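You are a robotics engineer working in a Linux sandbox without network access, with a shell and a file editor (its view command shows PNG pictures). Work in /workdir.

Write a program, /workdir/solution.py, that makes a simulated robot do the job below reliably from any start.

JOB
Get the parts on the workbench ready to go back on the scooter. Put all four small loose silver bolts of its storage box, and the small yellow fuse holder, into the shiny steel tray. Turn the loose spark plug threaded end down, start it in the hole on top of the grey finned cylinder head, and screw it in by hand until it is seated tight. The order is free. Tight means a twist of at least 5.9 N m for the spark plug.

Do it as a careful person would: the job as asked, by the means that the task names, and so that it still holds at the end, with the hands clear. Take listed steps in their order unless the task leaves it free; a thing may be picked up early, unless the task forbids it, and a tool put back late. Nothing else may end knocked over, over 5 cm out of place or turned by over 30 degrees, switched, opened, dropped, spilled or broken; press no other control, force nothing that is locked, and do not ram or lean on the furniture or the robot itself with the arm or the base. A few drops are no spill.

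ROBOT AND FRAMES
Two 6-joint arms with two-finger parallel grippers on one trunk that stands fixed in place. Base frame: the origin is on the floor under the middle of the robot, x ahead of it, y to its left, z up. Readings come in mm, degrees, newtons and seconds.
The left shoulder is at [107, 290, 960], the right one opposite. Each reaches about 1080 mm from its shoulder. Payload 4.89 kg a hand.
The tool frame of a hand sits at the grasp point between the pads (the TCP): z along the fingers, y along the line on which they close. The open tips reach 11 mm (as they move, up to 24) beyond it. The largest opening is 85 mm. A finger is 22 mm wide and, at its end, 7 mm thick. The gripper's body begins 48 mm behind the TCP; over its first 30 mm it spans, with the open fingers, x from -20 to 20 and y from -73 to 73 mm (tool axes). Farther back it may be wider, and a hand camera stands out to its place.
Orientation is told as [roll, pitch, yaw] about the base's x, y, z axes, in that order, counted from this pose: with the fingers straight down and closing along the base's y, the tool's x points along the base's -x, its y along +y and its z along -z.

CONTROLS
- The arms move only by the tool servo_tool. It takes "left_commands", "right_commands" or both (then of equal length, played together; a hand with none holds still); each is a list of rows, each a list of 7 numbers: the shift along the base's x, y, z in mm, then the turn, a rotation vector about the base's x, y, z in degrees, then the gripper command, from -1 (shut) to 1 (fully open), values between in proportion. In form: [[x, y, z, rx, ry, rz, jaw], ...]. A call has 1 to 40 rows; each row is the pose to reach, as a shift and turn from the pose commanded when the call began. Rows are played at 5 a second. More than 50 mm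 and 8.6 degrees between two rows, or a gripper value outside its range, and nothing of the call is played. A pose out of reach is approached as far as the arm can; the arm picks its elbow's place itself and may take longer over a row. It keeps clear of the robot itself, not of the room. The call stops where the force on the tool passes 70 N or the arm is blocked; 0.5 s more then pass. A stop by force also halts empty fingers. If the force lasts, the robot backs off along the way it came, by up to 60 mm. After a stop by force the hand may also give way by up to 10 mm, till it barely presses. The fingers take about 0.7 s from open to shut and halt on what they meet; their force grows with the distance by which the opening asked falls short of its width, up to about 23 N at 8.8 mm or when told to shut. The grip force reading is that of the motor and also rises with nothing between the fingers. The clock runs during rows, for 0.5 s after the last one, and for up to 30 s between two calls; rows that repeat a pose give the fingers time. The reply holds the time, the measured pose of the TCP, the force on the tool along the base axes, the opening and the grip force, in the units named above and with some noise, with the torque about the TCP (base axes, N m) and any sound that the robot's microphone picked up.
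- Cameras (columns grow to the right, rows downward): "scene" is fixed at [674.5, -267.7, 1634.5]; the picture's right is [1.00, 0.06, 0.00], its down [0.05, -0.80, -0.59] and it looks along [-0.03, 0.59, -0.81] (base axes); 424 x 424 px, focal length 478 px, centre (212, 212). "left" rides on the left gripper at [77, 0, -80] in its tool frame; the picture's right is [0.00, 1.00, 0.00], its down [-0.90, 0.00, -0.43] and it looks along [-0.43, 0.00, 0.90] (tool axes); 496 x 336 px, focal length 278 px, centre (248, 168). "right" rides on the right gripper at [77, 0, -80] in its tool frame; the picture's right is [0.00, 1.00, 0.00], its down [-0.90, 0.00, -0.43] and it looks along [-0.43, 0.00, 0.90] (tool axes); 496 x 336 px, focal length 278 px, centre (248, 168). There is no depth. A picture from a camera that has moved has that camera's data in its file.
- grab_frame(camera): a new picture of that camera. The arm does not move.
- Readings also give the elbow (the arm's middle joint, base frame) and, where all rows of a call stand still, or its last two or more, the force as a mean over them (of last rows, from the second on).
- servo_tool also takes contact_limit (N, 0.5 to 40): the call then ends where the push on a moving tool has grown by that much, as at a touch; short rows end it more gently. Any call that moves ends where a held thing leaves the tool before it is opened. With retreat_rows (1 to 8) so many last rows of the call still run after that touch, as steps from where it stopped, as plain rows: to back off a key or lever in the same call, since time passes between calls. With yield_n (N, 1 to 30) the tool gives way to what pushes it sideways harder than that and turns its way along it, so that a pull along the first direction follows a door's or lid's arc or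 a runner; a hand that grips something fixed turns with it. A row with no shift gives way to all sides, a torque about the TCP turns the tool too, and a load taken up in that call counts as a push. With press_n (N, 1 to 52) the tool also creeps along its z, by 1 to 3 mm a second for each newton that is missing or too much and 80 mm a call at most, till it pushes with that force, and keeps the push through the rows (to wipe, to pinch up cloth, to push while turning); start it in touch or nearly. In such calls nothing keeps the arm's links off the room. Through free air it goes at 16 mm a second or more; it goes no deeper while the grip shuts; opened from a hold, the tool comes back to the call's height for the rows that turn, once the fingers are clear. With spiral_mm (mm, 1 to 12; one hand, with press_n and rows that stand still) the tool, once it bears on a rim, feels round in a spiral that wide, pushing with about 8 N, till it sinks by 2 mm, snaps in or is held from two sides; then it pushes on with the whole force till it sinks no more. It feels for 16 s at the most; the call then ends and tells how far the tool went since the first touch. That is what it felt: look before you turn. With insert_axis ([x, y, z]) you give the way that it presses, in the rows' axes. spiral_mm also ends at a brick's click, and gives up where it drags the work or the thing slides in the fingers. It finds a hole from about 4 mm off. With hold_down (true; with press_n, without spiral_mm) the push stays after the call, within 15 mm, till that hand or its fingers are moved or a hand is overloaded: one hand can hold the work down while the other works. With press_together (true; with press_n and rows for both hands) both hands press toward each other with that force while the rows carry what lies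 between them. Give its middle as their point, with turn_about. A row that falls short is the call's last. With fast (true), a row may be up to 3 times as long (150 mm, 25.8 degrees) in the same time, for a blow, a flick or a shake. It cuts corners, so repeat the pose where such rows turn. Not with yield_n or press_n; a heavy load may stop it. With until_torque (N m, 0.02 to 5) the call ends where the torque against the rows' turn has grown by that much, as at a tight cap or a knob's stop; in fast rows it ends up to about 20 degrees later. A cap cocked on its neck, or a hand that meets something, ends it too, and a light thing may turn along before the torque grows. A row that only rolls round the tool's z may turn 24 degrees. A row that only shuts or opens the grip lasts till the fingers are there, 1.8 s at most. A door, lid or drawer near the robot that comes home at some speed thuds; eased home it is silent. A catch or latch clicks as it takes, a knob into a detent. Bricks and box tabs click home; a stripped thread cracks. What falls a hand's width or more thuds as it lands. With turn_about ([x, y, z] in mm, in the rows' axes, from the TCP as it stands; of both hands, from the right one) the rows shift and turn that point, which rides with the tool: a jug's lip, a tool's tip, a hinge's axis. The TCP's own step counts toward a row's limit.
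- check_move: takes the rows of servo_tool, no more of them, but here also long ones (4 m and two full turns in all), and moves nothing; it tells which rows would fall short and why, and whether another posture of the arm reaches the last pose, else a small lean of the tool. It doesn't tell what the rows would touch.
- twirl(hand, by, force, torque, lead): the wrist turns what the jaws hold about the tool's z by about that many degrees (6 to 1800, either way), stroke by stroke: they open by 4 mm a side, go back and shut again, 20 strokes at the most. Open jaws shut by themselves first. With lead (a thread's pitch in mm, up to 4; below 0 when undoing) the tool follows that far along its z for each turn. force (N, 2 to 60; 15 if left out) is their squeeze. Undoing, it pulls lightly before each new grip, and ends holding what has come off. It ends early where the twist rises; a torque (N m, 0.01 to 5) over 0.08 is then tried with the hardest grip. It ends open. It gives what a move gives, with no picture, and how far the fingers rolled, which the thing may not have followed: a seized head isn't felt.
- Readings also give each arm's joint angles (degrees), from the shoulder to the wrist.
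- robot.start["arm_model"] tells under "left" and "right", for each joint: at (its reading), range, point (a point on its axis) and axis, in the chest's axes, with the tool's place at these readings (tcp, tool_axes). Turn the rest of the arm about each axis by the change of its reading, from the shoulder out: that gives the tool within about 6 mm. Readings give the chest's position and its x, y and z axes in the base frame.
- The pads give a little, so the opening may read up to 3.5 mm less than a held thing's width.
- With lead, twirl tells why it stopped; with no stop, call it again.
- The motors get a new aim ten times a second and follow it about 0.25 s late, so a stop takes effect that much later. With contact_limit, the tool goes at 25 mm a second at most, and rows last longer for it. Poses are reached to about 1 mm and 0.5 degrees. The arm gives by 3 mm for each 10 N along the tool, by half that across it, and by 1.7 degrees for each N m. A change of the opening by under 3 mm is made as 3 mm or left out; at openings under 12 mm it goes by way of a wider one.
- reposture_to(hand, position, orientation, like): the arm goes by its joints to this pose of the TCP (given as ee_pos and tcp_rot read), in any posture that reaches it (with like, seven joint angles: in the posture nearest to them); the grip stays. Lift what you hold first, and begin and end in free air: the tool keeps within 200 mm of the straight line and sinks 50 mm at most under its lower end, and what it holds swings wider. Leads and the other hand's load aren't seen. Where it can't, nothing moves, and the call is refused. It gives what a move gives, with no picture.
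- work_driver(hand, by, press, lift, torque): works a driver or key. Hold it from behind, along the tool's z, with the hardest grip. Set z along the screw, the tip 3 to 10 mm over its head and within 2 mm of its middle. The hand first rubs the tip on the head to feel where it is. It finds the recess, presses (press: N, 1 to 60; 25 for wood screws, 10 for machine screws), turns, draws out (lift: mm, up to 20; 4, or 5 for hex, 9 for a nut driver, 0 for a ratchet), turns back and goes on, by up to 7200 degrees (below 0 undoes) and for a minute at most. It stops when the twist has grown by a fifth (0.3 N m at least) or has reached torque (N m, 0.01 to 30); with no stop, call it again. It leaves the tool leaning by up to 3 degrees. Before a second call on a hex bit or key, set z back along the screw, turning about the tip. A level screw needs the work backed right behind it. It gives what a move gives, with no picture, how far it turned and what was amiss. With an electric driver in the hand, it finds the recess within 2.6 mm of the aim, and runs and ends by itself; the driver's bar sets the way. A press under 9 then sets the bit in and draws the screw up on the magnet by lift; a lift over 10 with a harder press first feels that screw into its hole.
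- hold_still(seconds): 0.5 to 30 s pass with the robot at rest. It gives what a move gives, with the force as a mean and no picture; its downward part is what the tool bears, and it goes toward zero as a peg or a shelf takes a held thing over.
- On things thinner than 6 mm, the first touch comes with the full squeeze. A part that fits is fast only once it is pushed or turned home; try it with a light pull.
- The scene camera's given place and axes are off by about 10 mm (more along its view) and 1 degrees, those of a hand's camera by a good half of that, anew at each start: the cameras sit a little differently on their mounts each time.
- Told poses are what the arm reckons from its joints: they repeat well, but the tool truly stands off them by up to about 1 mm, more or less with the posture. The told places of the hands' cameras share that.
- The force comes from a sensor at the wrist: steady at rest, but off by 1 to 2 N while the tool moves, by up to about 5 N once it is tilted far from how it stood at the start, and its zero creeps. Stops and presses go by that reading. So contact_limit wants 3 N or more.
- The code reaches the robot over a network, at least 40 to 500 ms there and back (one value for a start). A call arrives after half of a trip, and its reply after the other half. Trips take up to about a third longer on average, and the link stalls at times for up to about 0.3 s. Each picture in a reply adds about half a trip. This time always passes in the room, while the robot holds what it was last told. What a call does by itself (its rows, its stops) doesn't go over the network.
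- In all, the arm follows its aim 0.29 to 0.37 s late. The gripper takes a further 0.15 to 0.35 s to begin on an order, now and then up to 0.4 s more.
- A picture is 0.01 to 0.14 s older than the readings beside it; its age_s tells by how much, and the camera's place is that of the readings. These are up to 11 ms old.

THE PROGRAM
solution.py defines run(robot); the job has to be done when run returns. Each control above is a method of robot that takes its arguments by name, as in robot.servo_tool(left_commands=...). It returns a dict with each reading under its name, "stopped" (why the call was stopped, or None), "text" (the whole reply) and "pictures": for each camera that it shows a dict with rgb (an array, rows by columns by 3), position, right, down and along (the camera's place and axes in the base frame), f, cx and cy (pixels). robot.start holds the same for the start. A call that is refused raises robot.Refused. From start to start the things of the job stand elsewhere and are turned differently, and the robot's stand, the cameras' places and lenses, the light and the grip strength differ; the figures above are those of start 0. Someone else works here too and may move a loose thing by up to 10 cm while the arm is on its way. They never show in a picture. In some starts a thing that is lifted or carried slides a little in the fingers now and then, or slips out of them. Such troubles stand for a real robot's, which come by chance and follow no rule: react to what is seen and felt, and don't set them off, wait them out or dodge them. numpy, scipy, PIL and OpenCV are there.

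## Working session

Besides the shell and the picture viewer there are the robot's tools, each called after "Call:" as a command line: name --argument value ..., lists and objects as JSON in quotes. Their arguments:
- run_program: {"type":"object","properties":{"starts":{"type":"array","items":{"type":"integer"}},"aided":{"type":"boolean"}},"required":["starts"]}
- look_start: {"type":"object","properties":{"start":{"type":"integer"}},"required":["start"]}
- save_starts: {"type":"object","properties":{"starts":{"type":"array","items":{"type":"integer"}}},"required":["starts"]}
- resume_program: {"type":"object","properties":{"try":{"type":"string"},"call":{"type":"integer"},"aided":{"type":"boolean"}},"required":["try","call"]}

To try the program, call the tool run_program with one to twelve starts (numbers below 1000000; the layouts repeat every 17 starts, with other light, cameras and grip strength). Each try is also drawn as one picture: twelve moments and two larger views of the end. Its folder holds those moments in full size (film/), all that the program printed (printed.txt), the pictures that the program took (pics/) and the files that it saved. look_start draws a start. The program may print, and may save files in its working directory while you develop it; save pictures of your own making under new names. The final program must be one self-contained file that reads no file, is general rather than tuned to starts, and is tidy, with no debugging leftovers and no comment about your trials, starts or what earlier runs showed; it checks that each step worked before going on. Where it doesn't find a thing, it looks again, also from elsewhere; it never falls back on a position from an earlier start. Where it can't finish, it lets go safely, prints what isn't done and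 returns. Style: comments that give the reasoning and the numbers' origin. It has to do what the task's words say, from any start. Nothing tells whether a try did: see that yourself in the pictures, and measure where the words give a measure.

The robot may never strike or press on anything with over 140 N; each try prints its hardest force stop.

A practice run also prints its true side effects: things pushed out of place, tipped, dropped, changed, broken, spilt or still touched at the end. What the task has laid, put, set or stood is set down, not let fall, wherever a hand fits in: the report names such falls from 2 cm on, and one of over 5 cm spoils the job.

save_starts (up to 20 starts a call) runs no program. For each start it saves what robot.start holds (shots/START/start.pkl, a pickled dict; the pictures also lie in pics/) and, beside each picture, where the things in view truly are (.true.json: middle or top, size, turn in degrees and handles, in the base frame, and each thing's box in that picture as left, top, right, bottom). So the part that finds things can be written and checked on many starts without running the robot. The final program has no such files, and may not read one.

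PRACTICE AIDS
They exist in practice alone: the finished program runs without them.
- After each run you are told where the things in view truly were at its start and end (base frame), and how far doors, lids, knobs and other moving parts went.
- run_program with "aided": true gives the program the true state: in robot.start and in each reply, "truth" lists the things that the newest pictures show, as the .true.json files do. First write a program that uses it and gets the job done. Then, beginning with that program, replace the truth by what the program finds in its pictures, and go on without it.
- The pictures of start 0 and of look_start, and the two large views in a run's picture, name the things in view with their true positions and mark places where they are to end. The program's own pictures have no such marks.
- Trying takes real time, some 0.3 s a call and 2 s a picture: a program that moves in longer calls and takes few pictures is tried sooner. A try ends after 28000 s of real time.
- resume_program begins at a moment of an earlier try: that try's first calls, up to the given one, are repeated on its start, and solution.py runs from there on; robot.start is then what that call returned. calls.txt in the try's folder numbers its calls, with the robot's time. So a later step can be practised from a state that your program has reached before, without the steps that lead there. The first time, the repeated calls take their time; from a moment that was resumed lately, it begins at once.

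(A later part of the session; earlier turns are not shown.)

```bash
cd /workdir && cat src/head.txt; cat src/a_motion.py
```

```text
"""Puts four bolts and a fuse holder into the steel tray, and screws the spark plug into the cylinder head.

The hand cameras look over the bench, which gives their own errors, a height map and the things' places. Each thing is
then found again from close by, taken, and put where it belongs; the fingers' width and the wrist's force check each step.
Lengths are in mm, angles in degrees, and places in the base frame unless a comment says otherwise.
"""
from collections import namedtuple
from functools import cached_property, partial
from itertools import islice, product

import cv2
import numpy as np
from scipy import ndimage, optimize
from scipy.spatial.transform import Rotation
import numpy as np
import cv2
from scipy import ndimage, optimize
from scipy.spatial.transform import Rotation

UP = np.array([0.0, 0.0, 1.0])
TOOL_DOWN = np.diag([-1.0, 1.0, -1.0])      # the tool's axes at roll, pitch, yaw = 0


class Trouble(Exception):
    """A step did not work; the message says what was seen or felt."""


class Lost(Trouble):
    """What the fingers carried has slipped out."""


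def unit(v):
    return np.asarray(v, float) / np.linalg.norm(v)


def turn(rotvec):
    """Rotation matrix of a rotation vector in degrees."""
    return cv2.Rodrigues(np.radians(np.asarray(rotvec, float)))[0]


def rotvec(R):
    return Rotation.from_matrix(R).as_rotvec(degrees=True)


def heading(deg):
    return np.array([np.cos(np.radians(deg)), np.sin(np.radians(deg)), 0.0])


def bearing(v):
    return float(np.degrees(np.arctan2(v[1], v[0])))


def wrap(deg, period=360.0):
    return (deg + period / 2) % period - period / 2


def at(xy, z):
    return np.array([xy[0], xy[1], z], float)


def attitude(yaw, lean=(0.0, 0.0, 0.0)):
    """Tool axes: fingers down and turned by yaw, then swung toward the level vector lean by its length in degrees."""
    return turn(np.cross(lean, UP)) @ turn(yaw * UP) @ TOOL_DOWN


def yaw_and_lean(R):
    """The inverse of attitude."""
    level = at(R[:, 2], 0)
    lean = level / max(np.linalg.norm(level), 1e-9) * np.degrees(np.arccos(np.clip(-R[2, 2], -1, 1)))
    return bearing(-(turn(np.cross(lean, UP)).T @ R)[:, 0]), lean


class Chain:
    """An arm's kinematics from robot.start["arm_model"], to plan within reach and joint limits."""

    def __init__(self, start, side):
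        model = start["arm_model"][side]
        chest, axes = np.array(start["chest position"]), np.array(start["chest axes"]).T
        self.used = [i for i, (low, high) in enumerate(model["range"]) if high > low]
        self.q0 = np.array(model["at"])[self.used]
        self.points = np.array(model["point"])[self.used] @ axes.T + chest
        self.axes = np.array([unit(a) for a in np.array(model["axis"])[self.used] @ axes.T])
        self.tcp, self.tool = axes @ model["tcp"] + chest, axes @ np.array(model["tool_axes"]).T
        self.base = self.points[0]
        # Stay 4 degrees off all stops, and well off the stretched elbow and the flat wrist, where the arm loses a direction.
        self.low, self.high = (np.array(model["range"])[self.used] + [4, -4]).T
        self.low[2] = 14
        self.low[4], self.high[4] = 20, 160

    def forward(self, q):
        R, t, points, axes = np.eye(3), np.zeros(3), [], []
        for point, axis, change in zip(self.points, self.axes, q - self.q0):
            points.append(R @ point + t)
            axes.append(R @ axis)
            R = R @ turn(axis * change)
            t = points[-1] - R @ point
        return R @ self.tcp + t, R @ self.tool, np.array(points), np.array(axes)

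    def follow(self, q, poses):
        """Joint angles at the end of a row of near poses, or None if it leaves the arm's range."""
        low, high = np.minimum(self.low, q - 1), np.maximum(self.high, q + 1)   # an arm that stands at a limit may leave it
        for p, R in poses:
            for _ in range(12):
                tcp, tool, points, axes = self.forward(q)
                miss = np.r_[p - tcp, 200 * cv2.Rodrigues(R @ tool.T)[0].ravel()]    # 200 mm weighs a radian
                if np.abs(miss).max() < 0.5:
                    break
                J = np.vstack([np.cross(axes, tcp - points).T, 200 * axes.T])
                q = q + np.clip(np.degrees(np.linalg.solve(J.T @ J + 25 * np.eye(6), J.T @ miss)), -20, 20)
            else:
                return None
            if (q < low).any() or (q > high).any():
                return None
        return q

    def route(self, q, start, goal, step=45.0):
        """Poses of a straight move, with the wrist going round the way its stops allow; and the last joint angles."""
        (p0, R0), (p1, R1) = start, goal
        (yaw0, lean0), (yaw1, lean1) = yaw_and_lean(R0), yaw_and_lean(R1)
        short = wrap(yaw1 - yaw0)
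        for spin in (short, short - np.copysign(360, short)):
            swing = np.linalg.norm(lean1 - lean0)
            # Rows may be 50 mm and 8.6 degrees apart.
            n = int(np.ceil(max(np.linalg.norm(p1 - p0) / step, (abs(spin) + swing) / 8, 1)))
            poses = [(p0 + (p1 - p0) * s, attitude(yaw0 + spin * s, lean0 + (lean1 - lean0) * s))
                     for s in np.arange(1, n + 1) / n]
            end = self.follow(q, poses)
            if end is not None:
                return poses, end
        return None, None

    def ceiling(self, q, p, R):
        """How high the tool can rise straight up from a pose that it has at the joint angles q."""
        for rise in range(20, 440, 20):
            q = self.follow(q, [(p + rise * UP, R)])
            if q is None:
                break
        return p[2] + max(rise - 30, 0)


class Arm:
    """One arm with its gripper and force sensor."""

    def __init__(self, robot, side):
        self.robot, self.side = robot, side
        self.chain = Chain(robot.start, side)
        self.opening = 85.0
        self.load = None                # points of what the fingers carry, in tool axes
        self.read(robot.start)

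    def read(self, reply):
        get = lambda name: reply[f"{self.side}_{name}"]
        self.p = np.array(get("ee_pos"), float)
        self.R = Rotation.from_euler("xyz", get("tcp_rot"), degrees=True).as_matrix() @ TOOL_DOWN
        self.q = np.array(get("joint angles"), float)[self.chain.used]
        self.force, self.moment = np.array(get("ft_force"), float), np.array(get("moment"), float)
        self.width = float(get("grip_width"))
        if self.load is not None and self.width < 3:
            self.load = None
            raise Lost(f"it slipped out of the {self.side} hand at {np.round(self.p)}")

    def rest(self, seconds=0.5):
        self.read(self.robot.hold_still(seconds=seconds))

    def play(self, rows, **options):
        """Plays rows of shift and turn with the opening last asked for; tells why they were stopped, if so."""
        rows = [[float(v) for v in row] + [self.opening / 42.5 - 1] for row in rows]
        reply = self.robot.servo_tool(**{f"{self.side}_commands": rows}, **options)
        self.read(reply)
        if reply["stopped"] and self.load is not None:
            self.rest()                 # fingers that have lost their load need a moment to shut
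        return reply["stopped"]

    def grip(self, opening):
        self.opening = float(opening)
        self.play([np.zeros(6)])
        return self.width

    def path(self, corners, step=100):
        """The poses of each straight move from where the arm is through the corners, or None if it cannot go there."""
        q, here, legs = self.q, (self.p, self.R), []
        for corner in corners:
            poses, q = self.chain.route(q, here, corner, step)
            if q is None:
                return None
            here, legs = corner, legs + [poses]
        return legs

    def reaches(self, *poses):
        return self.path(poses) is not None

    def hindered(self, *poses):
        """Whether the robot's own body or the other arm is in the way to poses that the arm reaches."""
        way = [pose for leg in self.path(poses, step=45) for pose in leg]
        rows, last = [], np.zeros(3)
        for p, R in way[::-(len(way) // 40 + 1)][::-1]:
            # Past half a turn, the rotation vector has to grow on instead of flipping over.
            short = rotvec(R @ self.R.T)
            last = min(short, short * (1 - 360 / max(np.linalg.norm(short), 1e-9)), key=lambda v: np.linalg.norm(v - last))
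            rows.append([*map(float, p - self.p), *map(float, last), 0])
        return "fall short" in self.robot.check_move(**{f"{self.side}_commands": rows})["text"]

    def move(self, p, R, step=45.0, **options):
        """A straight move; tells why it was stopped, if so."""
        poses = self.chain.route(self.q, (self.p, self.R), (p, R), step)[0]
        if poses is None:
            raise Trouble(f"the {self.side} arm does not reach {np.round(p)}")
        while poses:
            # A call takes 40 rows, and its rotation vectors are unique only below half a turn.
            turns = [rotvec(Rk @ self.R.T) for _, Rk in poses[:40]]
            n = next((k for k, t in enumerate(turns) if np.linalg.norm(t) > 165), len(turns))
            stopped = self.play([np.r_[pk - self.p, t] for (pk, _), t in zip(poses[:n], turns)], **options)
            if stopped:
                return stopped
            poses = poses[n:]
        return None

    def go(self, p, R, within=3.0):
        """A move through free air. Rows count from the commanded pose, so a second move takes out what the first has missed."""
        for _ in range(3):
            stopped = self.move(p, R)
            if stopped:
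                raise Trouble(f"the {self.side} arm was stopped at {np.round(self.p)}: {stopped}")
            # A degree of the tool's turn moves the finger tips and what they hold by about a millimetre.
            miss = max(np.linalg.norm(p - self.p), np.linalg.norm(rotvec(R @ self.R.T)))
            if miss < within:
                return
        if miss > 3:
            raise Trouble(f"the {self.side} arm fell short of {np.round(p)}")

    def feel(self, p, R, step=2.0, limit=4):
        """Moves till the push has grown by limit newtons; tells whether it has. Rows of 2 mm overshoot a touch by about 6 N."""
        return self.move(p, R, step, contact_limit=limit) is not None
```

```bash
cd /workdir && cat devlog.py rp.py t_w.py t_u.py show.py lg.sh sm.sh ed.py; ls runs
```

```text
"""dev only: logs calls of the job's methods with their results"""
import sys,time,pickle,traceback,numpy as np
sys.path.insert(0,'/workdir/src')
np.set_printoptions(precision=1,suppress=True,linewidth=200)
OUT=open('log.txt','w'); REC=open('rec.pkl','wb'); STATE={'clock':0,'truth':{}, 'n':0}
def log(*a): print('%6.1f #%d'%(STATE['clock'],STATE['n']),*a,file=OUT,flush=True)
class Spy:
    def __init__(s,robot): s.r=robot; s.start=robot.start; s.Refused=robot.Refused; s.note(robot.start); pickle.dump(('start',{},robot.start),REC)
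    def note(s,rep):
        STATE['clock']=rep.get('clock',STATE['clock']); STATE['rep']=rep
        T=rep.get('truth') or []
        for name in {t['name'] for t in T}: STATE['truth'][name]=[t for t in T if t['name']==name]
        if rep.get('stopped'): log('   stopped:',rep['stopped'][:70])
        for l in rep.get('text','').split('\n'):
            if 'sound' in l.lower() or 'heard' in l.lower(): log('   ',l[:150])
    def __getattr__(s,name):
        f=getattr(s.r,name)
        def g(**k):
            rep=f(**k); STATE['n']+=1; s.note(rep); pickle.dump((name,k,rep),REC); REC.flush(); return rep
        return g
def short(x):
    if hasattr(x,'_fields') and 'poses' in x._fields:
        from a_motion import yaw_and_lean
        y,l=yaw_and_lean(x.poses[0][1]); return f'Opt({x.cost:.1f} {x.arm.side} {x.opening:.0f} {x.poses[0][0]} yaw {y:.0f} lean {l[:2]})'
    if hasattr(x,'_fields') and 'foot' in x._fields: return f'Hold({x.axes[:,0]*100} {x.foot})'
    if hasattr(x,'_fields') and 'score' not in x._fields: return 'shape%d'%x.radius
    if hasattr(x,'_fields'): return f'F({x.score:.2f} {x.point} {x.yaw if x.yaw is None else round(x.yaw)})'
    if isinstance(x,np.ndarray): return str(x) if x.size<=3 else ''
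    if isinstance(x,(tuple,list)): return '('+','.join(short(v) for v in x[:6])+')'
    if isinstance(x,(str,int,bool,type(None))): return str(x)
    if isinstance(x,float): return '%.1f'%x
    return ''
def trace(owner,*names):
    for name in names:
        def make(f,name):
            def g(*a,**k):
                t=time.process_time()
                try: r=f(*a,**k)
                except Exception as e: log(name,' '.join(short(x) for x in a),'!!',type(e).__name__,e); raise
                log(name,' '.join(short(x) for x in a),'->',short(r),'[%.0fs]'%(time.process_time()-t)); return r
            return g
        setattr(owner,name,make(getattr(owner,name),name))
def truth(name): return [(t['centre'],t['yaw'],t['tilt']) for t in STATE['truth'].get(name,[])]
"""offline access to a recorded run"""
import glob,pickle,re
from dm import *
def records(run):
    f=open(glob.glob(f'/workdir/runs/{run}/rec.pkl')[0],'rb'); out=[]
    while True:
        try: out.append(pickle.load(f))
        except EOFError: return out
class Replay:
    class Refused(Exception): pass
    def __init__(s,run): s.rec=records(run); s.start=s.rec[0][2]; s.k=0
    def __getattr__(s,name):
        def g(**k):
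            s.k+=1; n,_,rep=s.rec[s.k]; assert n==name,(s.k,n,name); return rep
        return g
def run_views(run):
    """all views of a run (with .call, .rgb), cameras calibrated from the first 18"""
    from b_views import View,Camera,calibrate,rough_level
    import os
    rec=records(run); C={'left':Camera(),'right':Camera()}; V=[]; w={}
    for k,(n,a,rep) in enumerate(rec):
        for s in C:
            if s+'_grip_width' in rep: w[s]=rep[s+'_grip_width']
        if n=='grab_frame' and a['camera'] in C:
            s=a['camera']; v=View(rep['pictures'][s],C[s],w[s]); v.call=k; v.side=s; v.rgb=rep['pictures'][s]['rgb'].astype(np.float32); v.truth=rep.get('truth'); V.append(v)
    N=20 if int(run[:3])<32 else 22
    for c in C.values(): c.learn_wood([v for v in V[:N] if v.camera is c])
    p=glob.glob(f'/workdir/runs/{run}/')[0]+'cal.pkl'
    if not os.path.exists(p):
        b,m=calibrate(V[:N],rough_level(V[:N],range(760,850,10))); pickle.dump((b,m,{s:C[s].mount for s in C}),open(p,'wb'))
    b,m,M=pickle.load(open(p,'rb'))
    for s in C: C[s].mount[:]=M[s]
    T={}
    for n,a,rep in rec[:72]:
        for t in rep.get('truth') or []:
            L=T.setdefault(t['name'],[])
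            if all(np.linalg.norm(np.subtract(t['centre'],o['centre']))>5 for o in L): L.append(t)
    return V,b,m,T
def colour(chart):
    l,w,g=np.moveaxis(chart.tones+[0,0.65,0.03],-1,0)
    rgb=np.dstack([l+w/2-g/3,l+2*g/3,l-w/2-g/3]); return (np.exp(rgb)*130*chart.seen[...,None])[::-1]
def restore(work,run):
    """gives a Workplace the room of a recorded run's first survey"""
    V,b,m,T=run_views(run)
    work.bench,work.marks=b,m
    work.cameras={a:next(v.camera for v in V if v.side==a.side) for a in work.arms}
    work.sweep=lambda:V[:20 if int(run[:3])<32 else 22]; work.park=lambda a:None
    work.survey(); del work.sweep,work.park; work.surveys=1
def sweeps(run):
    """the survey sweeps of a run: (views, truth by name), with bench and marks"""
    V,b,m,_=run_views(run)
    import re
    ends=[int(x) for x in re.findall(r'#(\d+) survey',open(glob.glob(f'/workdir/runs/{run}/log.txt')[0]).read())]
    out=[]
    for e in ends:
        S=[v for v in V if e-(64 if int(run[:3])<32 else 70)<v.call<=e and abs(v.told[0][2]-1200)<6]
        T={}
        for v in S:
            for t in v.truth or []:
                L=T.setdefault(t['name'],[])
                if all(np.linalg.norm(np.subtract(t['centre'],o['centre']))>5 for o in L): L.append(t)
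        out.append((S,T))
    return out,b,m
from rp import *
from i_job import *
import os
def all_sweeps(old=True):
    for run in sorted(os.path.basename(p) for p in glob.glob('runs/0[3-9]*')):
        if not os.path.exists(f'runs/{run}/rec.pkl') or 'survey' not in open(f'runs/{run}/log.txt').read(): continue
        S,b,m=sweeps(run)
        for k,(V,T) in enumerate(S):
            if len(V)>=18: yield f'{run}.{k}',V,T,b,m
if __name__=='__main__':
  for name,V,T,b,m in all_sweeps():
    room=Room(V,b,m); out=[]
    true=[np.array(t['centre']) for t in T.get('box bolt',[])]
    for bolt in find_bolts(Chart(V,Patch([630,0,b+9],(480,840),1.2))):
        if bolt.score<0.15 or not room.on_top(bolt.point): continue
        ok=any(np.linalg.norm((t-bolt.point)[:2])<12 for t in true)
        if any(np.linalg.norm((t['centre']-bolt.point)[:2])<r for n,r in(('fuse holder',40),('parts tray',80),('cylinder head',110),('spark plug',40)) for t in T.get(n,[])) and not ok: continue
        cs=[Chart([v],Patch(bolt.point,36,1.2)) for v in V]
        sc=sorted((max((x.score for x in find_bolts(c) if np.linalg.norm(x.point-bolt.point)<10),default=0) for c in cs if c.seen[22:39,22:39].all()),reverse=True)
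        if ok and bolt.score>0.8 and np.median(sc)>0.8: out.append('T'); continue
        if not ok and (not sc or sc[0]<0.2): out.append('f'); continue
        out.append(('T' if ok else 'F')+f"{tuple(int(x) for x in bolt.point[:2])}{'B' if room.bulky[room.cells(bolt.point)] else ''} {bolt.score:.2f} "+''.join('%d'%min(9,s*10) for s in sc))
    print(name,len(true),' | '.join(out),flush=True)
from t_w import *
import time
def data():
    for n in []:
        d,b,V=views(n,('survey','calib')); yield n,V,b,things(d,'cylinder head')[0],None,None
    for name,V,T,b,m in all_sweeps():
        if name[-1] in'014' and 'cylinder head' in T: yield name,V,b,T['cylinder head'][0],T,m
out=[]
for n,V,b,h,T,m in data():
    p=at(h['centre'],b); c=Chart(V,Patch(p+20*UP,118,1.5)); al=np.linalg.norm(c.patch.points()-c.patch.middle,axis=-1)<6
    s=np.array([(scores(c,BOARD,y)*al).max() for y in np.arange(0,180,2)]); e=np.abs(wrap(np.arange(0,180,2)-h['yaw']-90,180))
    r='%.2f/%.2f'%(s[e<4].max(),s[e>8].max())
    if T is None: print(n,r,end=' | '); continue
    room=Room(V,b,m); room.put('head',Found(1,p,h['yaw']+90)); true=[np.array(t['centre']) for t in T.get('box bolt',[])]; out=[]; t=time.time()
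    for bolt in find_bolts(V,b+9,room.inset):
        ok=any(np.linalg.norm((t-bolt.point)[:2])<12 for t in true)
        if any(np.linalg.norm((t['centre']-bolt.point)[:2])<r for n,r in(('fuse holder',40),('parts tray',80),('spark plug',40)) for t in T.get(n,[])) and not ok: continue
        B='' if room.vacant(bolt.point) else 'B'
        if not ok and (bolt.score<0.5 or B or min(np.linalg.norm(bolt.point[:2]-[60,y]) for y in(420,-420))>1030): continue
        out.append(f'T{bolt.score:.2f}{B}' if ok else f"F{tuple(int(x) for x in bolt.point[:2])}{bolt.score:.2f}")
    print('\n',n,r,'%.0fs'%(time.time()-t),' '.join(out),end='',flush=True)
import sys
from rp import *
from a_motion import *
rec=records(sys.argv[1]); a,b=int(sys.argv[2]),int(sys.argv[3])
foot=np.array([float(v) for v in sys.argv[4].split(',')]) if len(sys.argv)>4 else np.zeros(3)
np.set_printoptions(precision=1,suppress=True,linewidth=220)
side='left'
for k in range(max(a-30,0),min(b+1,len(rec))):
    n,arg,r=rec[k]
    for s in('left','right'):
        if s+'_commands' in arg: side=s
    if k<a: continue
    if n=='check_move': print(k,r['text'][:150]); continue
    if n=='grab_frame': print(k,'frame',[(t['name'],t['centre'],t.get('yaw'),t.get('tilt')) for t in r.get('truth') or [] if t['name'] in('plug spanner','spark plug')]); continue
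    R=Rotation.from_euler('xyz',r[side+'_tcp_rot'],degrees=True).as_matrix()@TOOL_DOWN; p=np.array(r[side+'_ee_pos'])
    rows=arg.get(side+'_commands',[[0]*7]); y,l=yaw_and_lean(R)
    print(k,'%.1f'%r['clock'],side[0],len(rows),np.array(rows[-1]),{x:v for x,v in arg.items() if 'comm' not in x and x!='turn_about'},'p',p+R@foot,'y%.1f'%y,l[:2],'F',np.array(r[side+'_ft_force']),'M',np.round(r[side+'_moment'],2).tolist(),'w',r[side+'_grip_width'],'STOP' if r['stopped'] else '')
#!/bin/bash
# short log of a run
grep -v "stopped: stopped\|PRINT\|let_go\| stow .*-> None\|examine  tray" /workdir/runs/$1*/log.txt | sed -e "s/'//g" -e 's/  */ /g' -e 's/ \[[0-9]*s\]$//' | awk '{ if ($3=="survey") print substr($0,1,'${2:-520}'); else print substr($0,1,200)}'
#!/bin/bash
# one-line summaries of runs
for d in /workdir/runs/$1*; do echo "== $(basename $d) $(tail -1 $d/log.txt | cut -c1-20)"; grep -a "PRINT\|Error\|heard" $d/log.txt | cut -c1-170 | head -${2:-12}; done
def sub(path,old,new,count=1):
    path='/workdir/src/'+path if '/' not in path else path
    s=open(path).read(); assert s.count(old)>=1,(path,old[:60]); open(path,'w').write(s.replace(old,new,count))
002_start1
003_start1
004_start1
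005_start1
006_start1
007_start1
008_start1
009_start1
010_start1
011_start1
012_start1
013_start1
014_start1
015_start0
015_start13
015_start6
016_start18
016_start19
016_start20
016_start21
016_start22
016_start24
016_start25
016_start26
016_start27
016_start28
016_start29
016_start31
017_start12
017_start16
017_start32
017_start33
017_start34
017_start9
018_start1
018_start2
019_start1
019_start2
020_start1
020_start10
020_start11
020_start3
020_start4
020_start5
020_start7
020_start8
021_start1
022_start10
022_start3
022_start4
022_start5
022_start7
022_start8
023_start0
024_start0
025_start0
026_start0
026_start13
027_start0
027_start13
028_start0
029_start0
030_start1
030_start10
030_start13
030_start6
031_start6
032_start6
033_start1
033_start8
034_start13
034_start6
035_start1
035_start2
035_start3
035_start4
035_start5
035_start7
036_start10
036_start11
036_start12
036_start14
036_start15
036_start16
036_start8
036_start9
```

```bash
cd /workdir && grep -a "slipped" runs/0[23]*/log.txt | grep -a "PRINT" | cut -c1-200; ls runs/036_start10; cat runs/036_start11/printed.txt | tail -30
```

```text
runs/027_start13/log.txt:1092.0 #588 PRINT While laying down: it slipped out of the right hand at [ 756. -499.  900.]
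runs/030_start10/log.txt: 589.8 #281 PRINT Trouble: it slipped out of the left hand at [885. 201. 968.]
runs/030_start10/log.txt:1384.2 #699 PRINT With the bolt: it slipped out of the right hand at [ 592. -181.  867.]
runs/030_start13/log.txt: 158.4 #87 PRINT Trouble: it slipped out of the right hand at [591. -72. 925.]
runs/034_start13/log.txt: 580.8 #312 PRINT Trouble: it slipped out of the left hand at [ 768.  181. 1102.]
runs/035_start5/log.txt:1606.9 #1040 PRINT Trouble: it slipped out of the left hand at [785. 402. 988.]
runs/035_start7/log.txt: 197.8 #97 PRINT Trouble: it slipped out of the left hand at [442.  80. 925.]
runs/036_start10/log.txt: 620.7 #309 PRINT Trouble: it slipped out of the left hand at [ 781.  -91. 1034.]
runs/036_start11/log.txt: 688.0 #328 PRINT Trouble: it slipped out of the left hand at [ 719.  134. 1102.]
runs/036_start16/log.txt: 176.1 #99 PRINT Trouble: it slipped out of the right hand at [447. 148. 858.]
runs/036_start16/log.txt: 830.1 #436 PRINT Trouble: it slipped out of the left hand at [ 771.  183. 1103.]
calls.txt
film
film.png
log.txt
pics
printed.txt
rec.pkl
solution.py
Trouble: it slipped out of the left hand at [ 719.  134. 1102.]
The plug is tight with 7.7 N m.
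The job is done.
```

```bash
cd /workdir && ./lg.sh 036_start11 300 | sed -n 1,60p; ./lg.sh 036_start16 300 | sed -n 1,50p
```

```text
 108.5 #71 survey 799.9293989618167 [(head, F(1.07 [ 650. -129.5 897.9] 0)), (tray, F(1.06 [ 449.5 -218.5 824.9] 90)), (spanner, F(1.21 [739.5 158.5 810.9] 90)), (fuse, F(0.93 [348.5 17.5 809.9] 1)), (plug, F(1.07 [417. -69. 808.9] 1)), (bolt, F(0.95 [ 371.8 -142.9 808.9] None)), (bolt, F(0.91 [ 319
 162.1 #84 sight_hole (,,) [ 650. -129.5 897.9] -> ([ 649.6 -129.4 897.9],0.5)
 168.0 #88 examine plug F(1.07 [417. -69. 808.9] 1) -> F(1.19 [417.5 -69. 808.9] -1)
 188.8 #98 pick Opt(6.6 right 30 [392.4 -68.6 825.1] yaw 179 lean [45. -0.8]) (8,13) -> None
 214.2 #112 start_thread [ 649.6 -129.4 897.9] Hold([71.2 -0.5 70.2] [29.3 -0. 53.2]) -> True
 236.4 #123 plug_top [ 649.6 -129.4 897.9] -> 962.2
 391.8 #188 plug_top [ 650.1 -129.7 897.9] -> 952.1
 526.1 #251 find_corners -> 91.6
 539.2 #257 plug_top [ 650.1 -129.8 897.9] -> 944.4
 539.2 #257 run_down [ 649.6 -129.4 897.9] -> ([ 650.1 -129.8 897.9],91.6)
 552.8 #264 examine spanner F(1.21 [739.5 158.5 810.9] 90) -> F(1.20 [740.5 160.5 810.9] 90)
 572.3 #275 pick Opt(0.0 left 24 [734.5 134.4 831.5] yaw -87 lean [14.1 28.3]) (9,15) -> None
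 612.1 #291 fit_socket Hold([91.6 -0.2 40.2] [83.9 0. 60.1]) [ 650.1 -129.8 897.9] 91.6 -> -59.0
 654.7 #313 lever [ 650.1 -129.8 897.9] -59.0 -> (7.7,-74.1)
 680.5 #325 pull_spanner Hold([91.6 -0.2 40.2] [83.9 0. 60.1]) [ 650.1 -129.8 897.9] -74.1 -> None
 688.0 #328 heard: thud
 688.0 #328 set_down [718.7 133.6 829.3] !! Lost it slipped out of the left hand at [ 719. 134. 1102.]
 688.0 #328 lay_spanner Hold([91.6 -0.2 40.2] [83.9 0. 60.1]) F(1.21 [739.5 158.5 810.9] 90) !! Lost it slipped out of the left hand at [ 719. 134. 1102.]
 692.0 #329 heard: thud
 797.8 #396 survey 799.9293989618167 [(head, F(1.07 [ 650. -129.5 897.9] 0)), (standing plug, F(1.00 [ 649.6 -129.4 897.9] 0)), (tray, F(1.04 [ 450. -218.5 824.9] 89)), (spanner, F(1.23 [745. 183.5 810.9] 89)), (fuse, F(0.98 [348.5 17.5 809.9] -2)), (bolt, F(0.95 [ 372.9 -144. 808.9] None)), (bolt, 
 832.2 #402 examine spanner F(1.23 [745. 183.5 810.9] 89) -> F(1.23 [745. 185.5 810.9] 90)
 849.5 #412 pick Opt(0.0 left 24 [738.7 159.5 831.5] yaw -88 lean [14.5 28.1]) (9,15) -> None
 861.5 #420 set_down [720.4 141.2 828.9] -> True
 861.5 #420 lay_spanner Hold([91.9 -0.4 39.4] [84.4 -0. 59.1]) F(1.21 [739.5 158.5 810.9] 90) -> None
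 882.6 #432 examine fuse F(0.98 [348.5 17.5 809.9] -2) -> F(1.06 [349.5 17.5 809.9] -2)
 895.5 #440 pick Opt(0.3 right 38 [343.5 17.7 826. ] yaw -2 lean [0. 0.]) (4,25) -> None
 911.1 #450 set_down [ 430.7 -179.5 830.5] 6 -> True
 935.5 #465 examine bolt F(0.95 [ 372.9 -144. 808.9] None) -> F(1.00 [ 374.5 -141.1 808.9] None)
 948.0 #473 pick Opt(0.2 right 36 [ 374.5 -141.1 826. ] yaw -3 lean [0. 0.]) (4,25) -> None
 963.0 #484 set_down [ 431.8 -262.1 830.8] 6 -> True
 977.8 #494 examine bolt F(0.91 [ 319.8 -226.8 808.9] 90) -> F(1.00 [ 318.7 -227.1 808.9] 89)
 988.9 #501 pick Opt(0.3 right 36 [ 318.7 -227.1 826. ] yaw 89 lean [0. 0.]) (4,25) -> None
1004.8 #511 set_down [ 468.1 -261.8 830. ] 6 -> True
1018.8 #520 examine bolt F(0.91 [ 350.5 -306. 808.9] 91) -> F(1.00 [ 349.5 -307.3 808.9] 87)
1028.7 #526 pick Opt(0.3 right 36 [ 349.5 -307.3 826. ] yaw 87 lean [0. 0.]) (4,25) -> None
1042.7 #536 set_down [ 467.4 -177.3 829.7] 6 -> True
1055.9 #545 examine bolt F(0.95 [301.4 38.8 808.9] None) -> F(1.00 [303.8 38.2 808.9] None)
1065.8 #551 pick Opt(0.0 right 36 [303.8 38.2 826. ] yaw 62 lean [0. 0.]) (4,25) -> None
1080.7 #561 set_down [ 467.1 -219.5 830.3] 6 -> True
1087.9 #566 tidy_up -> ()
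1095.4 #568 END
 103.0 #71 survey 799.9303801926733 [(head, F(1.02 [700.5 -79. 897.9] 0)), (tray, F(1.05 [ 481.5 -108.5 824.9] 175)), (spanner, F(1.24 [790.5 206.5 810.9] 90)), (fuse, F(0.91 [390.5 117.5 809.9] 196)), (plug, F(1.10 [467.5 -19. 808.9] 1)), (bolt, F(0.94 [ 371.1 -177. 808.9] 90)), (bolt, F(0.91 [ 401
 154.6 #84 sight_hole (,,) [700.5 -79. 897.9] -> ([700.3 -79.4 898.5],0.5)
 160.0 #88 examine plug F(1.10 [467.5 -19. 808.9] 1) -> F(1.11 [468.5 -19.5 808.9] 1)
 173.4 #97 pick Opt(5.4 right 28 [482.7 -19.3 828.1] yaw 1 lean [-15. -0.3]) (9,21) -> None
 176.1 #99 set_down [433.4 214.9 828.1] !! Lost it slipped out of the right hand at [447. 148. 858.]
 176.1 #99 lay_plug_out F(1.11 [468.5 -19.5 808.9] 1) [700.3 -79.4 897.9] !! Lost it slipped out of the right hand at [447. 148. 858.]
 273.4 #168 survey 799.9303801926733 [(head, F(1.02 [700.5 -79. 897.9] 0)), (tray, F(1.07 [ 482. -108.5 824.9] 175)), (spanner, F(1.23 [791. 207.5 810.9] 89)), (fuse, F(0.97 [391.5 117.5 809.9] 197)), (plug, F(1.11 [457.5 -8.5 808.9] 3)), (bolt, F(0.94 [ 370.8 -177.2 808.9] 89)), (bolt, F(0.95 [390.
 326.9 #182 sight_hole (,,) [700.5 -79. 897.9] -> ([700.2 -79.5 898.4],0.6)
 332.3 #186 examine plug F(1.11 [457.5 -8.5 808.9] 3) -> F(1.25 [458.5 -8.5 808.9] 3)
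 342.8 #193 pick Opt(0.2 right 36 [466.5 -8.1 826. ] yaw 3 lean [0. 0.]) (9,21) -> None
 355.0 #202 set_down [487.9 61.2 826. ] -> True
 355.0 #202 lay_plug_out F(1.25 [458.5 -8.5 808.9] 3) [700.2 -79.5 897.9] -> F(1.00 [480. 60. 808.9] 9)
 359.3 #207 examine plug F(1.00 [480. 60. 808.9] 9) -> F(1.18 [480. 61. 808.9] 10)
 374.3 #214 pick Opt(7.3 right 30 [455.2 56.6 825.1] yaw -170 lean [44.3 7.8]) (8,13) -> None
 398.2 #228 start_thread [700.2 -79.5 897.9] Hold([70.3 -0.6 71.1] [28.7 -0. 53.6]) -> True
 418.1 #239 plug_top [700.2 -79.5 897.9] -> 962.5
 569.9 #304 plug_top [700. -79.8 897.9] -> 952.6
 698.1 #367 find_corners -> 93.5
 710.1 #373 plug_top [699.8 -79.7 897.9] -> 944.7
 710.1 #373 run_down [700.2 -79.5 897.9] -> ([699.8 -79.7 897.9],93.5)
 726.7 #383 examine spanner F(1.23 [791. 207.5 810.9] 89) -> F(1.22 [790. 208.5 810.9] 90)
 741.6 #393 pick Opt(0.0 left 24 [784. 182.4 831.5] yaw -87 lean [14.1 28.3]) (9,15) -> None
 766.2 #406 fit_socket Hold([91.4 0.3 40.5] [83.7 -0. 60.9]) [699.8 -79.7 897.9] 93.5 -> 3.6
 803.4 #426 lever [699.8 -79.7 897.9] 3.6 -> (7.8,-12.3)
 823.7 #434 pull_spanner Hold([91.4 0.3 40.5] [83.7 -0. 60.9]) [699.8 -79.7 897.9] -12.3 -> None
 830.1 #436 heard: thud
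 830.1 #436 set_down [770.5 182.3 829.8] !! Lost it slipped out of the left hand at [ 771. 183. 1103.]
 830.1 #436 lay_spanner Hold([91.4 0.3 40.5] [83.7 -0. 60.9]) F(1.23 [791. 207.5 810.9] 89) !! Lost it slipped out of the left hand at [ 771. 183. 1103.]
 931.5 #506 survey 799.9303801926733 [(head, F(1.02 [700.5 -79. 897.9] 0)), (standing plug, F(1.00 [700.2 -79.5 897.9] 0)), (tray, F(1.05 [ 481.5 -109.5 824.9] 175)), (spanner, F(1.24 [782.5 218.5 810.9] 89)), (fuse, F(0.97 [391. 118. 809.9] 195)), (bolt, F(0.95 [ 371.3 -176. 808.9] 90)), (bolt, F(0
 969.2 #514 examine fuse F(0.97 [391. 118. 809.9] 195) -> F(1.02 [390. 118. 809.9] 195)
 978.7 #520 pick Opt(0.2 right 38 [395.8 119.6 826. ] yaw 15 lean [0. 0.]) (4,25) -> None
 991.7 #530 set_down [ 477.7 -125.3 830.1] 6 -> True
1011.7 #545 examine bolt F(0.95 [ 371.3 -176. 808.9] 90) -> F(1.00 [ 370.3 -176.6 808.9] 88)
1020.5 #551 pick Opt(0.2 right 36 [ 370.3 -176.6 826. ] yaw 88 lean [0. 0.]) (4,25) -> None
1034.0 #562 set_down [ 520.7 -129.1 829.7] 6 -> True
1048.7 #572 examine bolt F(0.95 [389.7 32. 808.9] None) -> F(1.00 [391.5 35.8 808.9] 54)
1057.2 #578 pick Opt(0.0 right 36 [391.5 35.8 826. ] yaw 54 lean [0. 0.]) (4,25) -> None
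1071.8 #590 set_down [523.5 -92.6 830.1] 6 -> True
1086.7 #599 examine bolt F(0.94 [ 400.5 -257. 808.9] 91) -> F(1.00 [ 399.7 -257. 808.9] 89)
1096.5 #606 pick Opt(0.3 right 36 [ 399.7 -257. 826. ] yaw 89 lean [0. 0.]) (4,25) -> None
1114.0 #617 set_down [440.8 -86.1 830.1] 6 -> True
1131.8 #628 examine bolt F(0.91 [461.8 293.4 808.9] None) -> F(1.00 [464.6 291.2 808.9] None)
1141.8 #635 pick Opt(0.0 left 36 [464.6 291.2 826. ] yaw -18 lean [0. 0.]) (4,25) -> None
1158.3 #646 set_down [482.1 -90.1 830.3] 6 -> True
1164.9 #651 tidy_up -> ()
1172.2 #653 END
```

```bash
cd /workdir && python show.py 036_start11 316 330; echo; python show.py 036_start16 428 437; echo; python show.py 034_start13 304 313; echo; python show.py 036_start12 300 330 | tail -22
```

```text
316 660.4 r 11 [-300.4 -350.5   48.9    0.1   -0.1   14.     1. ] {} p [ 349.1 -479.8 1150.3] y0.1 [0.1 0.3] F [0.4 0.1 0.1] M [-0.01, 0.05, 0.0] w 85.2 
317 664.6 l 16 [ 229.4 -488.6  -98.7  -34.   -59.9  -52.7   -0.1] {} p [ 578.2   -8.5 1051.7] y-59.9 [ 33.2 -56.9] F [-2.6  4.  -0.5] M [-0.45, -0.25, 0.04] w 40.0 
318 665.9 l 1 [ 0.4 -0.6 -0.6 -0.3 -0.3  0.3 -0.1] {} p [ 579.6   -8.6 1050.9] y-59.5 [ 34.4 -56.9] F [-2.6  4.4 -0.6] M [-0.44, -0.25, -0.01] w 40.0 
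319 667.1 l 1 [-1.  -0.5  0.2 -0.1  0.5 -0.4 -0.1] {} p [ 579.    -9.7 1050.8] y-59.6 [ 33.5 -57.3] F [-2.5  4.5 -0.6] M [-0.44, -0.21, -0.01] w 40.0 
320 668.5 l 2 [ 41.5 -70.3 -35.8   0.2  -0.2   0.2  -0.1] {} p [ 619.3  -79.6 1015.2] y-59.7 [ 33.3 -57.3] F [-2.8  4.3 -1.2] M [-0.5, -0.29, 0.05] w 40.0 
321 669.7 l 1 [ 1.2 -0.4 -0.2  0.1 -0.2  0.3 -0.1] {} p [ 621.6  -80.8 1015.1] y-59.4 [ 34.  -56.7] F [-3.   4.6 -0.7] M [-0.46, -0.28, 0.03] w 40.0 
322 670.9 l 1 [-1.1  0.8 -0.1 -0.3  0.1 -0.3 -0.1] {} p [ 620.1  -79.9 1014.8] y-59.9 [ 33.5 -57. ] F [-2.2  4.6 -0.6] M [-0.43, -0.2, -0.05] w 40.0 
323 673.5 l 6 [ 19.  -31.7 -15.9  -0.3   0.1   0.2  -0.1] {'contact_limit': 5} p [ 639.3 -111.3  999.1] y-59.9 [ 33.7 -57.5] F [-2.6  4.7 -0.8] M [-0.46, -0.26, -0.01] w 40.0 
324 675.3 l 1 [ 0.  0.  0.  0.  0.  0. -1.] {} p [ 639.3 -111.5  999. ] y-59.8 [ 33.8 -57.4] F [-2.5  5.2 -1.2] M [-0.51, -0.28, -0.04] w 11.5 
325 680.5 l 21 [-0.2 -0.1 61.9  0.2  0.2  0.1 -1. ] {'contact_limit': 20} p [ 638.5 -111.2 1061.1] y-59.8 [ 33.7 -57.3] F [-2.1  4.3 -4.3] M [-0.44, -0.24, -0.05] w 11.5 
326 682.5 l 1 [ 0.   0.  40.2 -0.  -0.   0.  -1. ] {} p [ 638.4 -111.5 1101.2] y-59.1 [ 33.8 -56.8] F [-1.8  4.  -4.3] M [-0.47, -0.22, -0.08] w 11.5 
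327 683.6 l 1 [ 0.1  0.3  0.1 -0.2 -0.5 -0.5 -1. ] {} p [ 639.2 -110.9 1101.4] y-60.2 [ 33.5 -57.6] F [-2.2  4.5 -3.8] M [-0.42, -0.21, -0.04] w 11.5 
328 688.0 l 15 [ 79.5 244.5  -0.1  94.   12.6 -11.9  -1. ] {} p [ 718.7  133.5 1101.5] y-88.0 [14.3 28.1] F [ 0.5 -0.7  0.6] M [0.01, 0.04, 0.12] w 0.0 STOP
329 692.0 l 15 [-368.7  346.5   48.5  -33.2  -10.2   85.6   -1. ] {} p [ 349.8  479.5 1150.2] y-0.0 [0.3 0. ] F [ 0.7 -0.1 -0.2] M [-0.02, 0.08, 0.01] w 0.0 
330 693.6 l 3 [ 81.3 -17.4 -49.7   0.   17.8   0.    1. ] {} p [ 431.7  461.6 1100.7] y0.1 [-17.9   0.2] F [ 0.3 -0.6 -0.1] M [0.04, 0.06, -0.05] w 85.2 

428 807.9 r 12 [-350.  -400.9   49.5   -0.2   -0.1  -48.3    1. ] {} p [ 350.1 -479.7 1149.7] y0.2 [0.1 0. ] F [ 0.7 -0.4  0. ] M [0.06, 0.09, -0.02] w 85.1 
429 811.9 l 14 [ 209.6 -564.3  -98.     1.4  -66.     2.3   -0.1] {} p [ 559.5  -84.  1051.9] y2.4 [65.8  2.6] F [-0.6  1.6  3.4] M [-0.23, 0.32, -0.17] w 40.3 
430 812.9 l 1 [-0.2 -1.  -0.1 -0.  -0.2  0.  -0.1] {} p [ 559.2  -85.3 1052.1] y2.5 [65.9  2.6] F [-0.3  1.7  3.8] M [-0.23, 0.4, -0.17] w 40.3 
431 814.4 l 3 [ 82.3   3.6 -36.8   0.   -0.1  -0.   -0.1] {} p [ 641.1  -81.7 1015.9] y2.6 [65.9  2.7] F [-0.9  1.2  3.2] M [-0.21, 0.25, -0.13] w 40.3 
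432 816.9 l 6 [ 37.    1.4 -16.8   0.   -0.1  -0.1  -0.1] {'contact_limit': 5} p [678.6 -80.7 998.1] y2.3 [66.5  2.8] F [-0.6  1.7  3.7] M [-0.24, 0.35, -0.16] w 40.3 
433 818.5 l 1 [ 0.  0.  0.  0.  0.  0. -1.] {} p [678.6 -80.7 998. ] y2.3 [66.5  2.8] F [-0.8  1.2  3.6] M [-0.23, 0.33, -0.13] w 11.5 
434 823.7 l 22 [-0.5  0.4 63.1 -0.3  0.5 -0.  -1. ] {'contact_limit': 20} p [ 678.2  -79.7 1061.2] y2.7 [66.   2.5] F [-0.2  1.5  0. ] M [-0.23, 0.35, -0.17] w 11.5 
435 825.3 l 1 [ 0.   0.  40.6 -0.   0.   0.  -1. ] {} p [ 678.3  -80.4 1101.4] y2.8 [65.9  2.7] F [-0.5  1.1  0.2] M [-0.2, 0.35, -0.11] w 11.5 
436 830.1 l 19 [ 92.2 262.7   0.4  78.7  62.4 -59.3  -1. ] {} p [ 770.8  183.3 1102.7] y-88.3 [14.  28.3] F [0.  0.7 1.2] M [-0.18, 0.0, 0.04] w 0.0 STOP
437 834.2 l 15 [-420.8  296.7   47.3  -33.1  -10.7   85.8   -1. ] {} p [ 349.8  479.5 1149.5] y-0.1 [0.2 0.2] F [ 0.7 -0.2  0.6] M [0.06, 0.07, 0.02] w 0.0 

304 558.9 r 14 [-499.3 -350.5   49.7   -3.     5.3  -38.7    1. ] {} p [ 350.  -479.1 1150.4] y-0.2 [0.1 0.2] F [ 0.6 -0.1 -0.3] M [0.01, 0.08, 0.02] w 85.1 
305 563.1 l 16 [ 359.5 -597.2  -99.7   -3.4  -66.2   -4.1   -0.1] {} p [ 708.5 -116.5 1050.6] y-4.6 [65.5 -6. ] F [-2.2 -4.2 -1.2] M [0.21, -0.29, 0.6] w 40.3 
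306 564.1 l 1 [ 1.  -0.9  0.4  0.3 -0.5  0.1 -0.1] {} p [ 710.2 -117.8 1051.3] y-4.9 [65.9 -5.9] F [-1.4 -4.4 -1.5] M [0.22, -0.28, 0.63] w 40.3 
307 565.3 l 2 [ 81.3  -6.7 -36.6  -0.   -0.    0.2  -0.1] {} p [ 791.3 -124.  1014.6] y-4.4 [65.9 -5.2] F [-1.6 -4.2 -1. ] M [0.21, -0.22, 0.61] w 40.3 
308 567.7 l 6 [ 36.7  -3.7 -16.   -0.1  -0.1  -0.4  -0.1] {'contact_limit': 5} p [ 828.7 -128.2  998.6] y-4.7 [66.4 -5.7] F [-1.7 -4.6 -1.3] M [0.24, -0.25, 0.66] w 40.3 
309 569.3 l 1 [ 0.  0.  0.  0.  0.  0. -1.] {} p [ 828.6 -128.3  998.6] y-4.6 [66.4 -5.6] F [-1.8 -4.6 -1.1] M [0.24, -0.25, 0.68] w 11.5 
310 574.3 l 21 [-0.6  0.6 62.   0.   0.4 -0.1 -1. ] {'contact_limit': 20} p [ 827.8 -127.4 1060.6] y-4.7 [66.2 -5.6] F [-1.6 -4.3 -4.4] M [0.23, -0.22, 0.6] w 11.5 
311 576.3 l 1 [ 0.   0.  40.9  0.   0.  -0.  -1. ] {} p [ 827.6 -127.3 1101.4] y-4.7 [66.2 -5.6] F [-1.8 -4.5 -4.3] M [0.24, -0.23, 0.62] w 11.5 
312 580.8 l 19 [-60.2 309.7   0.1  81.5  56.9 -53.   -1. ] {} p [ 767.9  181.1 1102. ] y-87.1 [14.5 28.4] F [-0.2 -1.6 -0.4] M [0.18, -0.05, 0.0] w 0.0 STOP
313 584.9 l 15 [-417.9  298.9   48.1  -33.6  -10.    84.7   -1. ] {} p [ 349.5  479.5 1149.8] y-0.0 [0. 0.] F [-0.4 -0.6 -0.3] M [0.06, -0.06, 0.01] w 0.0 

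309 554.0 l 3 [-0.1  0.2 44.6  0.1  0.4 21.7  1. ] {} p [ 834.4  226.1 1090. ] y67.9 [-0.2 -0.3] F [ 0.6  0.2 -0.2] M [-0.04, 0.09, -0.01] w 84.8 
310 555.7 l 1 [ 0.   0.  29.3  0.  -0.   0.  -0.1] {} p [ 834.6  226.7 1119.4] y67.9 [-0.3 -0.1] F [ 0.1  0.7 -0.2] M [-0.11, 0.02, 0.01] w 40.4 
311 559.4 l 14 [-129.8  -56.3   -0.1   48.8  -48.   -39.5   -0.1] {} p [ 704.6  169.9 1119.4] y23.3 [61.3 26.4] F [ 0.1  0.4 -0.4] M [0.01, 0.01, -0.01] w 40.4 
312 560.5 l 2 [  0.2   0.5 -70.1  -0.    0.1  -0.   -0.1] {} p [ 705.2  170.5 1049.1] y23.3 [61.4 26.4] F [ 0.5  0.3 -0.4] M [0.01, 0.02, 0.01] w 40.4 
313 561.7 l 2 [ 75.6  32.6 -35.3   0.    0.1  -0.   -0.1] {} p [ 780.3  202.8 1014.4] y23.4 [61.2 26.5] F [-0.2  0.4 -0.3] M [0.0, 0.0, -0.04] w 40.4 
314 564.1 l 6 [ 34.2  14.9 -16.4   0.   -0.   -0.1  -0.1] {'contact_limit': 5} p [814.9 218.1 997.6] y23.3 [61.3 26.4] F [ 0.2  0.1 -0.4] M [0.0, 0.01, 0.03] w 40.4 
315 565.7 l 1 [ 0.  0.  0.  0.  0.  0. -1.] {} p [814.9 218.  997.6] y23.3 [61.3 26.4] F [ 0.2 -0.3  0.1] M [-0.02, 0.05, 0.03] w 11.6 
316 570.8 l 21 [-0.4 -0.3 62.4 -0.   0.1 -0.  -1. ] {'contact_limit': 20} p [ 814.7  217.2 1060. ] y23.3 [61.3 26.4] F [-0.5  0.2 -3.4] M [0.0, 0.02, -0.02] w 11.6 
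317 572.6 l 1 [ 0.   0.  41.1 -0.   0.   0.  -1. ] {} p [ 814.6  217.5 1101.1] y23.3 [61.2 26.4] F [ 0.   0.6 -3.8] M [-0.02, -0.01, -0.04] w 11.6 
318 577.0 l 18 [-119.   244.9   -0.    31.2   91.9  -40.7   -1. ] {} p [ 695.2  462.6 1100.7] y-43.1 [-9.3 30. ] F [-0.6  0.1 -3.4] M [0.01, -0.03, -0.02] w 11.6 
319 579.0 l 6 [   0.4   -0.2 -249.6    0.1   -0.2    0.    -1. ] {} p [695.6 462.4 852.1] y-43.1 [-9.3 30. ] F [-0.4  0.7 -3.2] M [-0.09, -0.02, -0.01] w 11.6 
320 580.5 l 4 [  0.   -0.  -15.    0.   -0.1  -0.   -1. ] {'contact_limit': 4} p [695.6 462.8 836.5] y-43.1 [-9.3 30. ] F [-0.1  0.  -2.6] M [-0.05, 0.0, 0.01] w 11.6 
321 582.3 l 7 [  0.   -0.4 -13.4   0.   -0.1  -0.   -1. ] {'contact_limit': 4} p [696.2 462.3 829.6] y-43.1 [-9.2 30. ] F [-0.3  0.6 -2.3] M [-0.09, -0.01, 0.01] w 11.6 STOP
322 583.4 l 1 [0 0 0 0 0 0 0] {'seconds': 0.5} p [696.3 462.5 829.8] y-43.1 [-9.2 30. ] F [-0.5  1.1 -3.2] M [-0.14, -0.02, 0.01] w 11.6 
323 584.4 l 1 [ 0.   0.   1.5  0.1 -0.1 -0.  -1. ] {} p [696.4 462.8 830.8] y-43.1 [-9.2 30. ] F [-0.6  0.3 -3.3] M [-0.03, -0.02, -0.01] w 11.6 
324 585.7 l 1 [ 0.   0.   0.   0.   0.   0.  -0.4] {} p [695.5 462.  830.8] y-43.0 [-8.8 30.3] F [0.2 0.5 0. ] M [-0.07, 0.06, 0.05] w 24.4 
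325 586.7 l 1 [ 0.   0.  45.  -0.3  0.4  0.  -0.4] {} p [695.6 462.  875.9] y-43.1 [-9.1 29.9] F [-1.   0.3 -0.9] M [0.02, -0.08, -0.05] w 24.4 
326 587.8 l 1 [ 0.   0.  10.   0.   0.   0.  -0.4] {} p [695.8 462.1 886.2] y-43.0 [-9.1 29.9] F [-0.4  0.2 -0.8] M [0.04, -0.01, -0.02] w 24.4 
327 590.6 l 10 [-345.8   17.9  263.9  -25.1  -19.9   41.9   -0.4] {} p [ 350.   480.1 1149.7] y-0.3 [0.4 0.1] F [0.  0.3 0.4] M [-0.04, 0.02, 0.0] w 24.4 
328 591.6 l 1 [ 0.  -0.1  0.4 -0.1  0.4  0.3 -0.4] {} p [ 349.9  480.1 1150. ] y0.2 [-0.2 -0.3] F [0.4 0.4 0.6] M [-0.05, 0.06, 0.0] w 24.4 
329 593.6 l 3 [ 81.2 -18.  -49.4   0.3  17.3  -0.2   1. ] {} p [ 430.9  462.2 1100.8] y-0.1 [-17.4   0.2] F [-0.2  0.4  0.2] M [-0.07, -0.04, 0.02] w 84.8 
330 594.7 l 1 [0 0 0 0 0 0 0] {'seconds': 0.5} p [ 430.9  462.2 1100.8] y-0.1 [-17.4   0.2] F [-0.1  0.5  0.1] M [-0.09, -0.02, 0.03] w 84.8 
```

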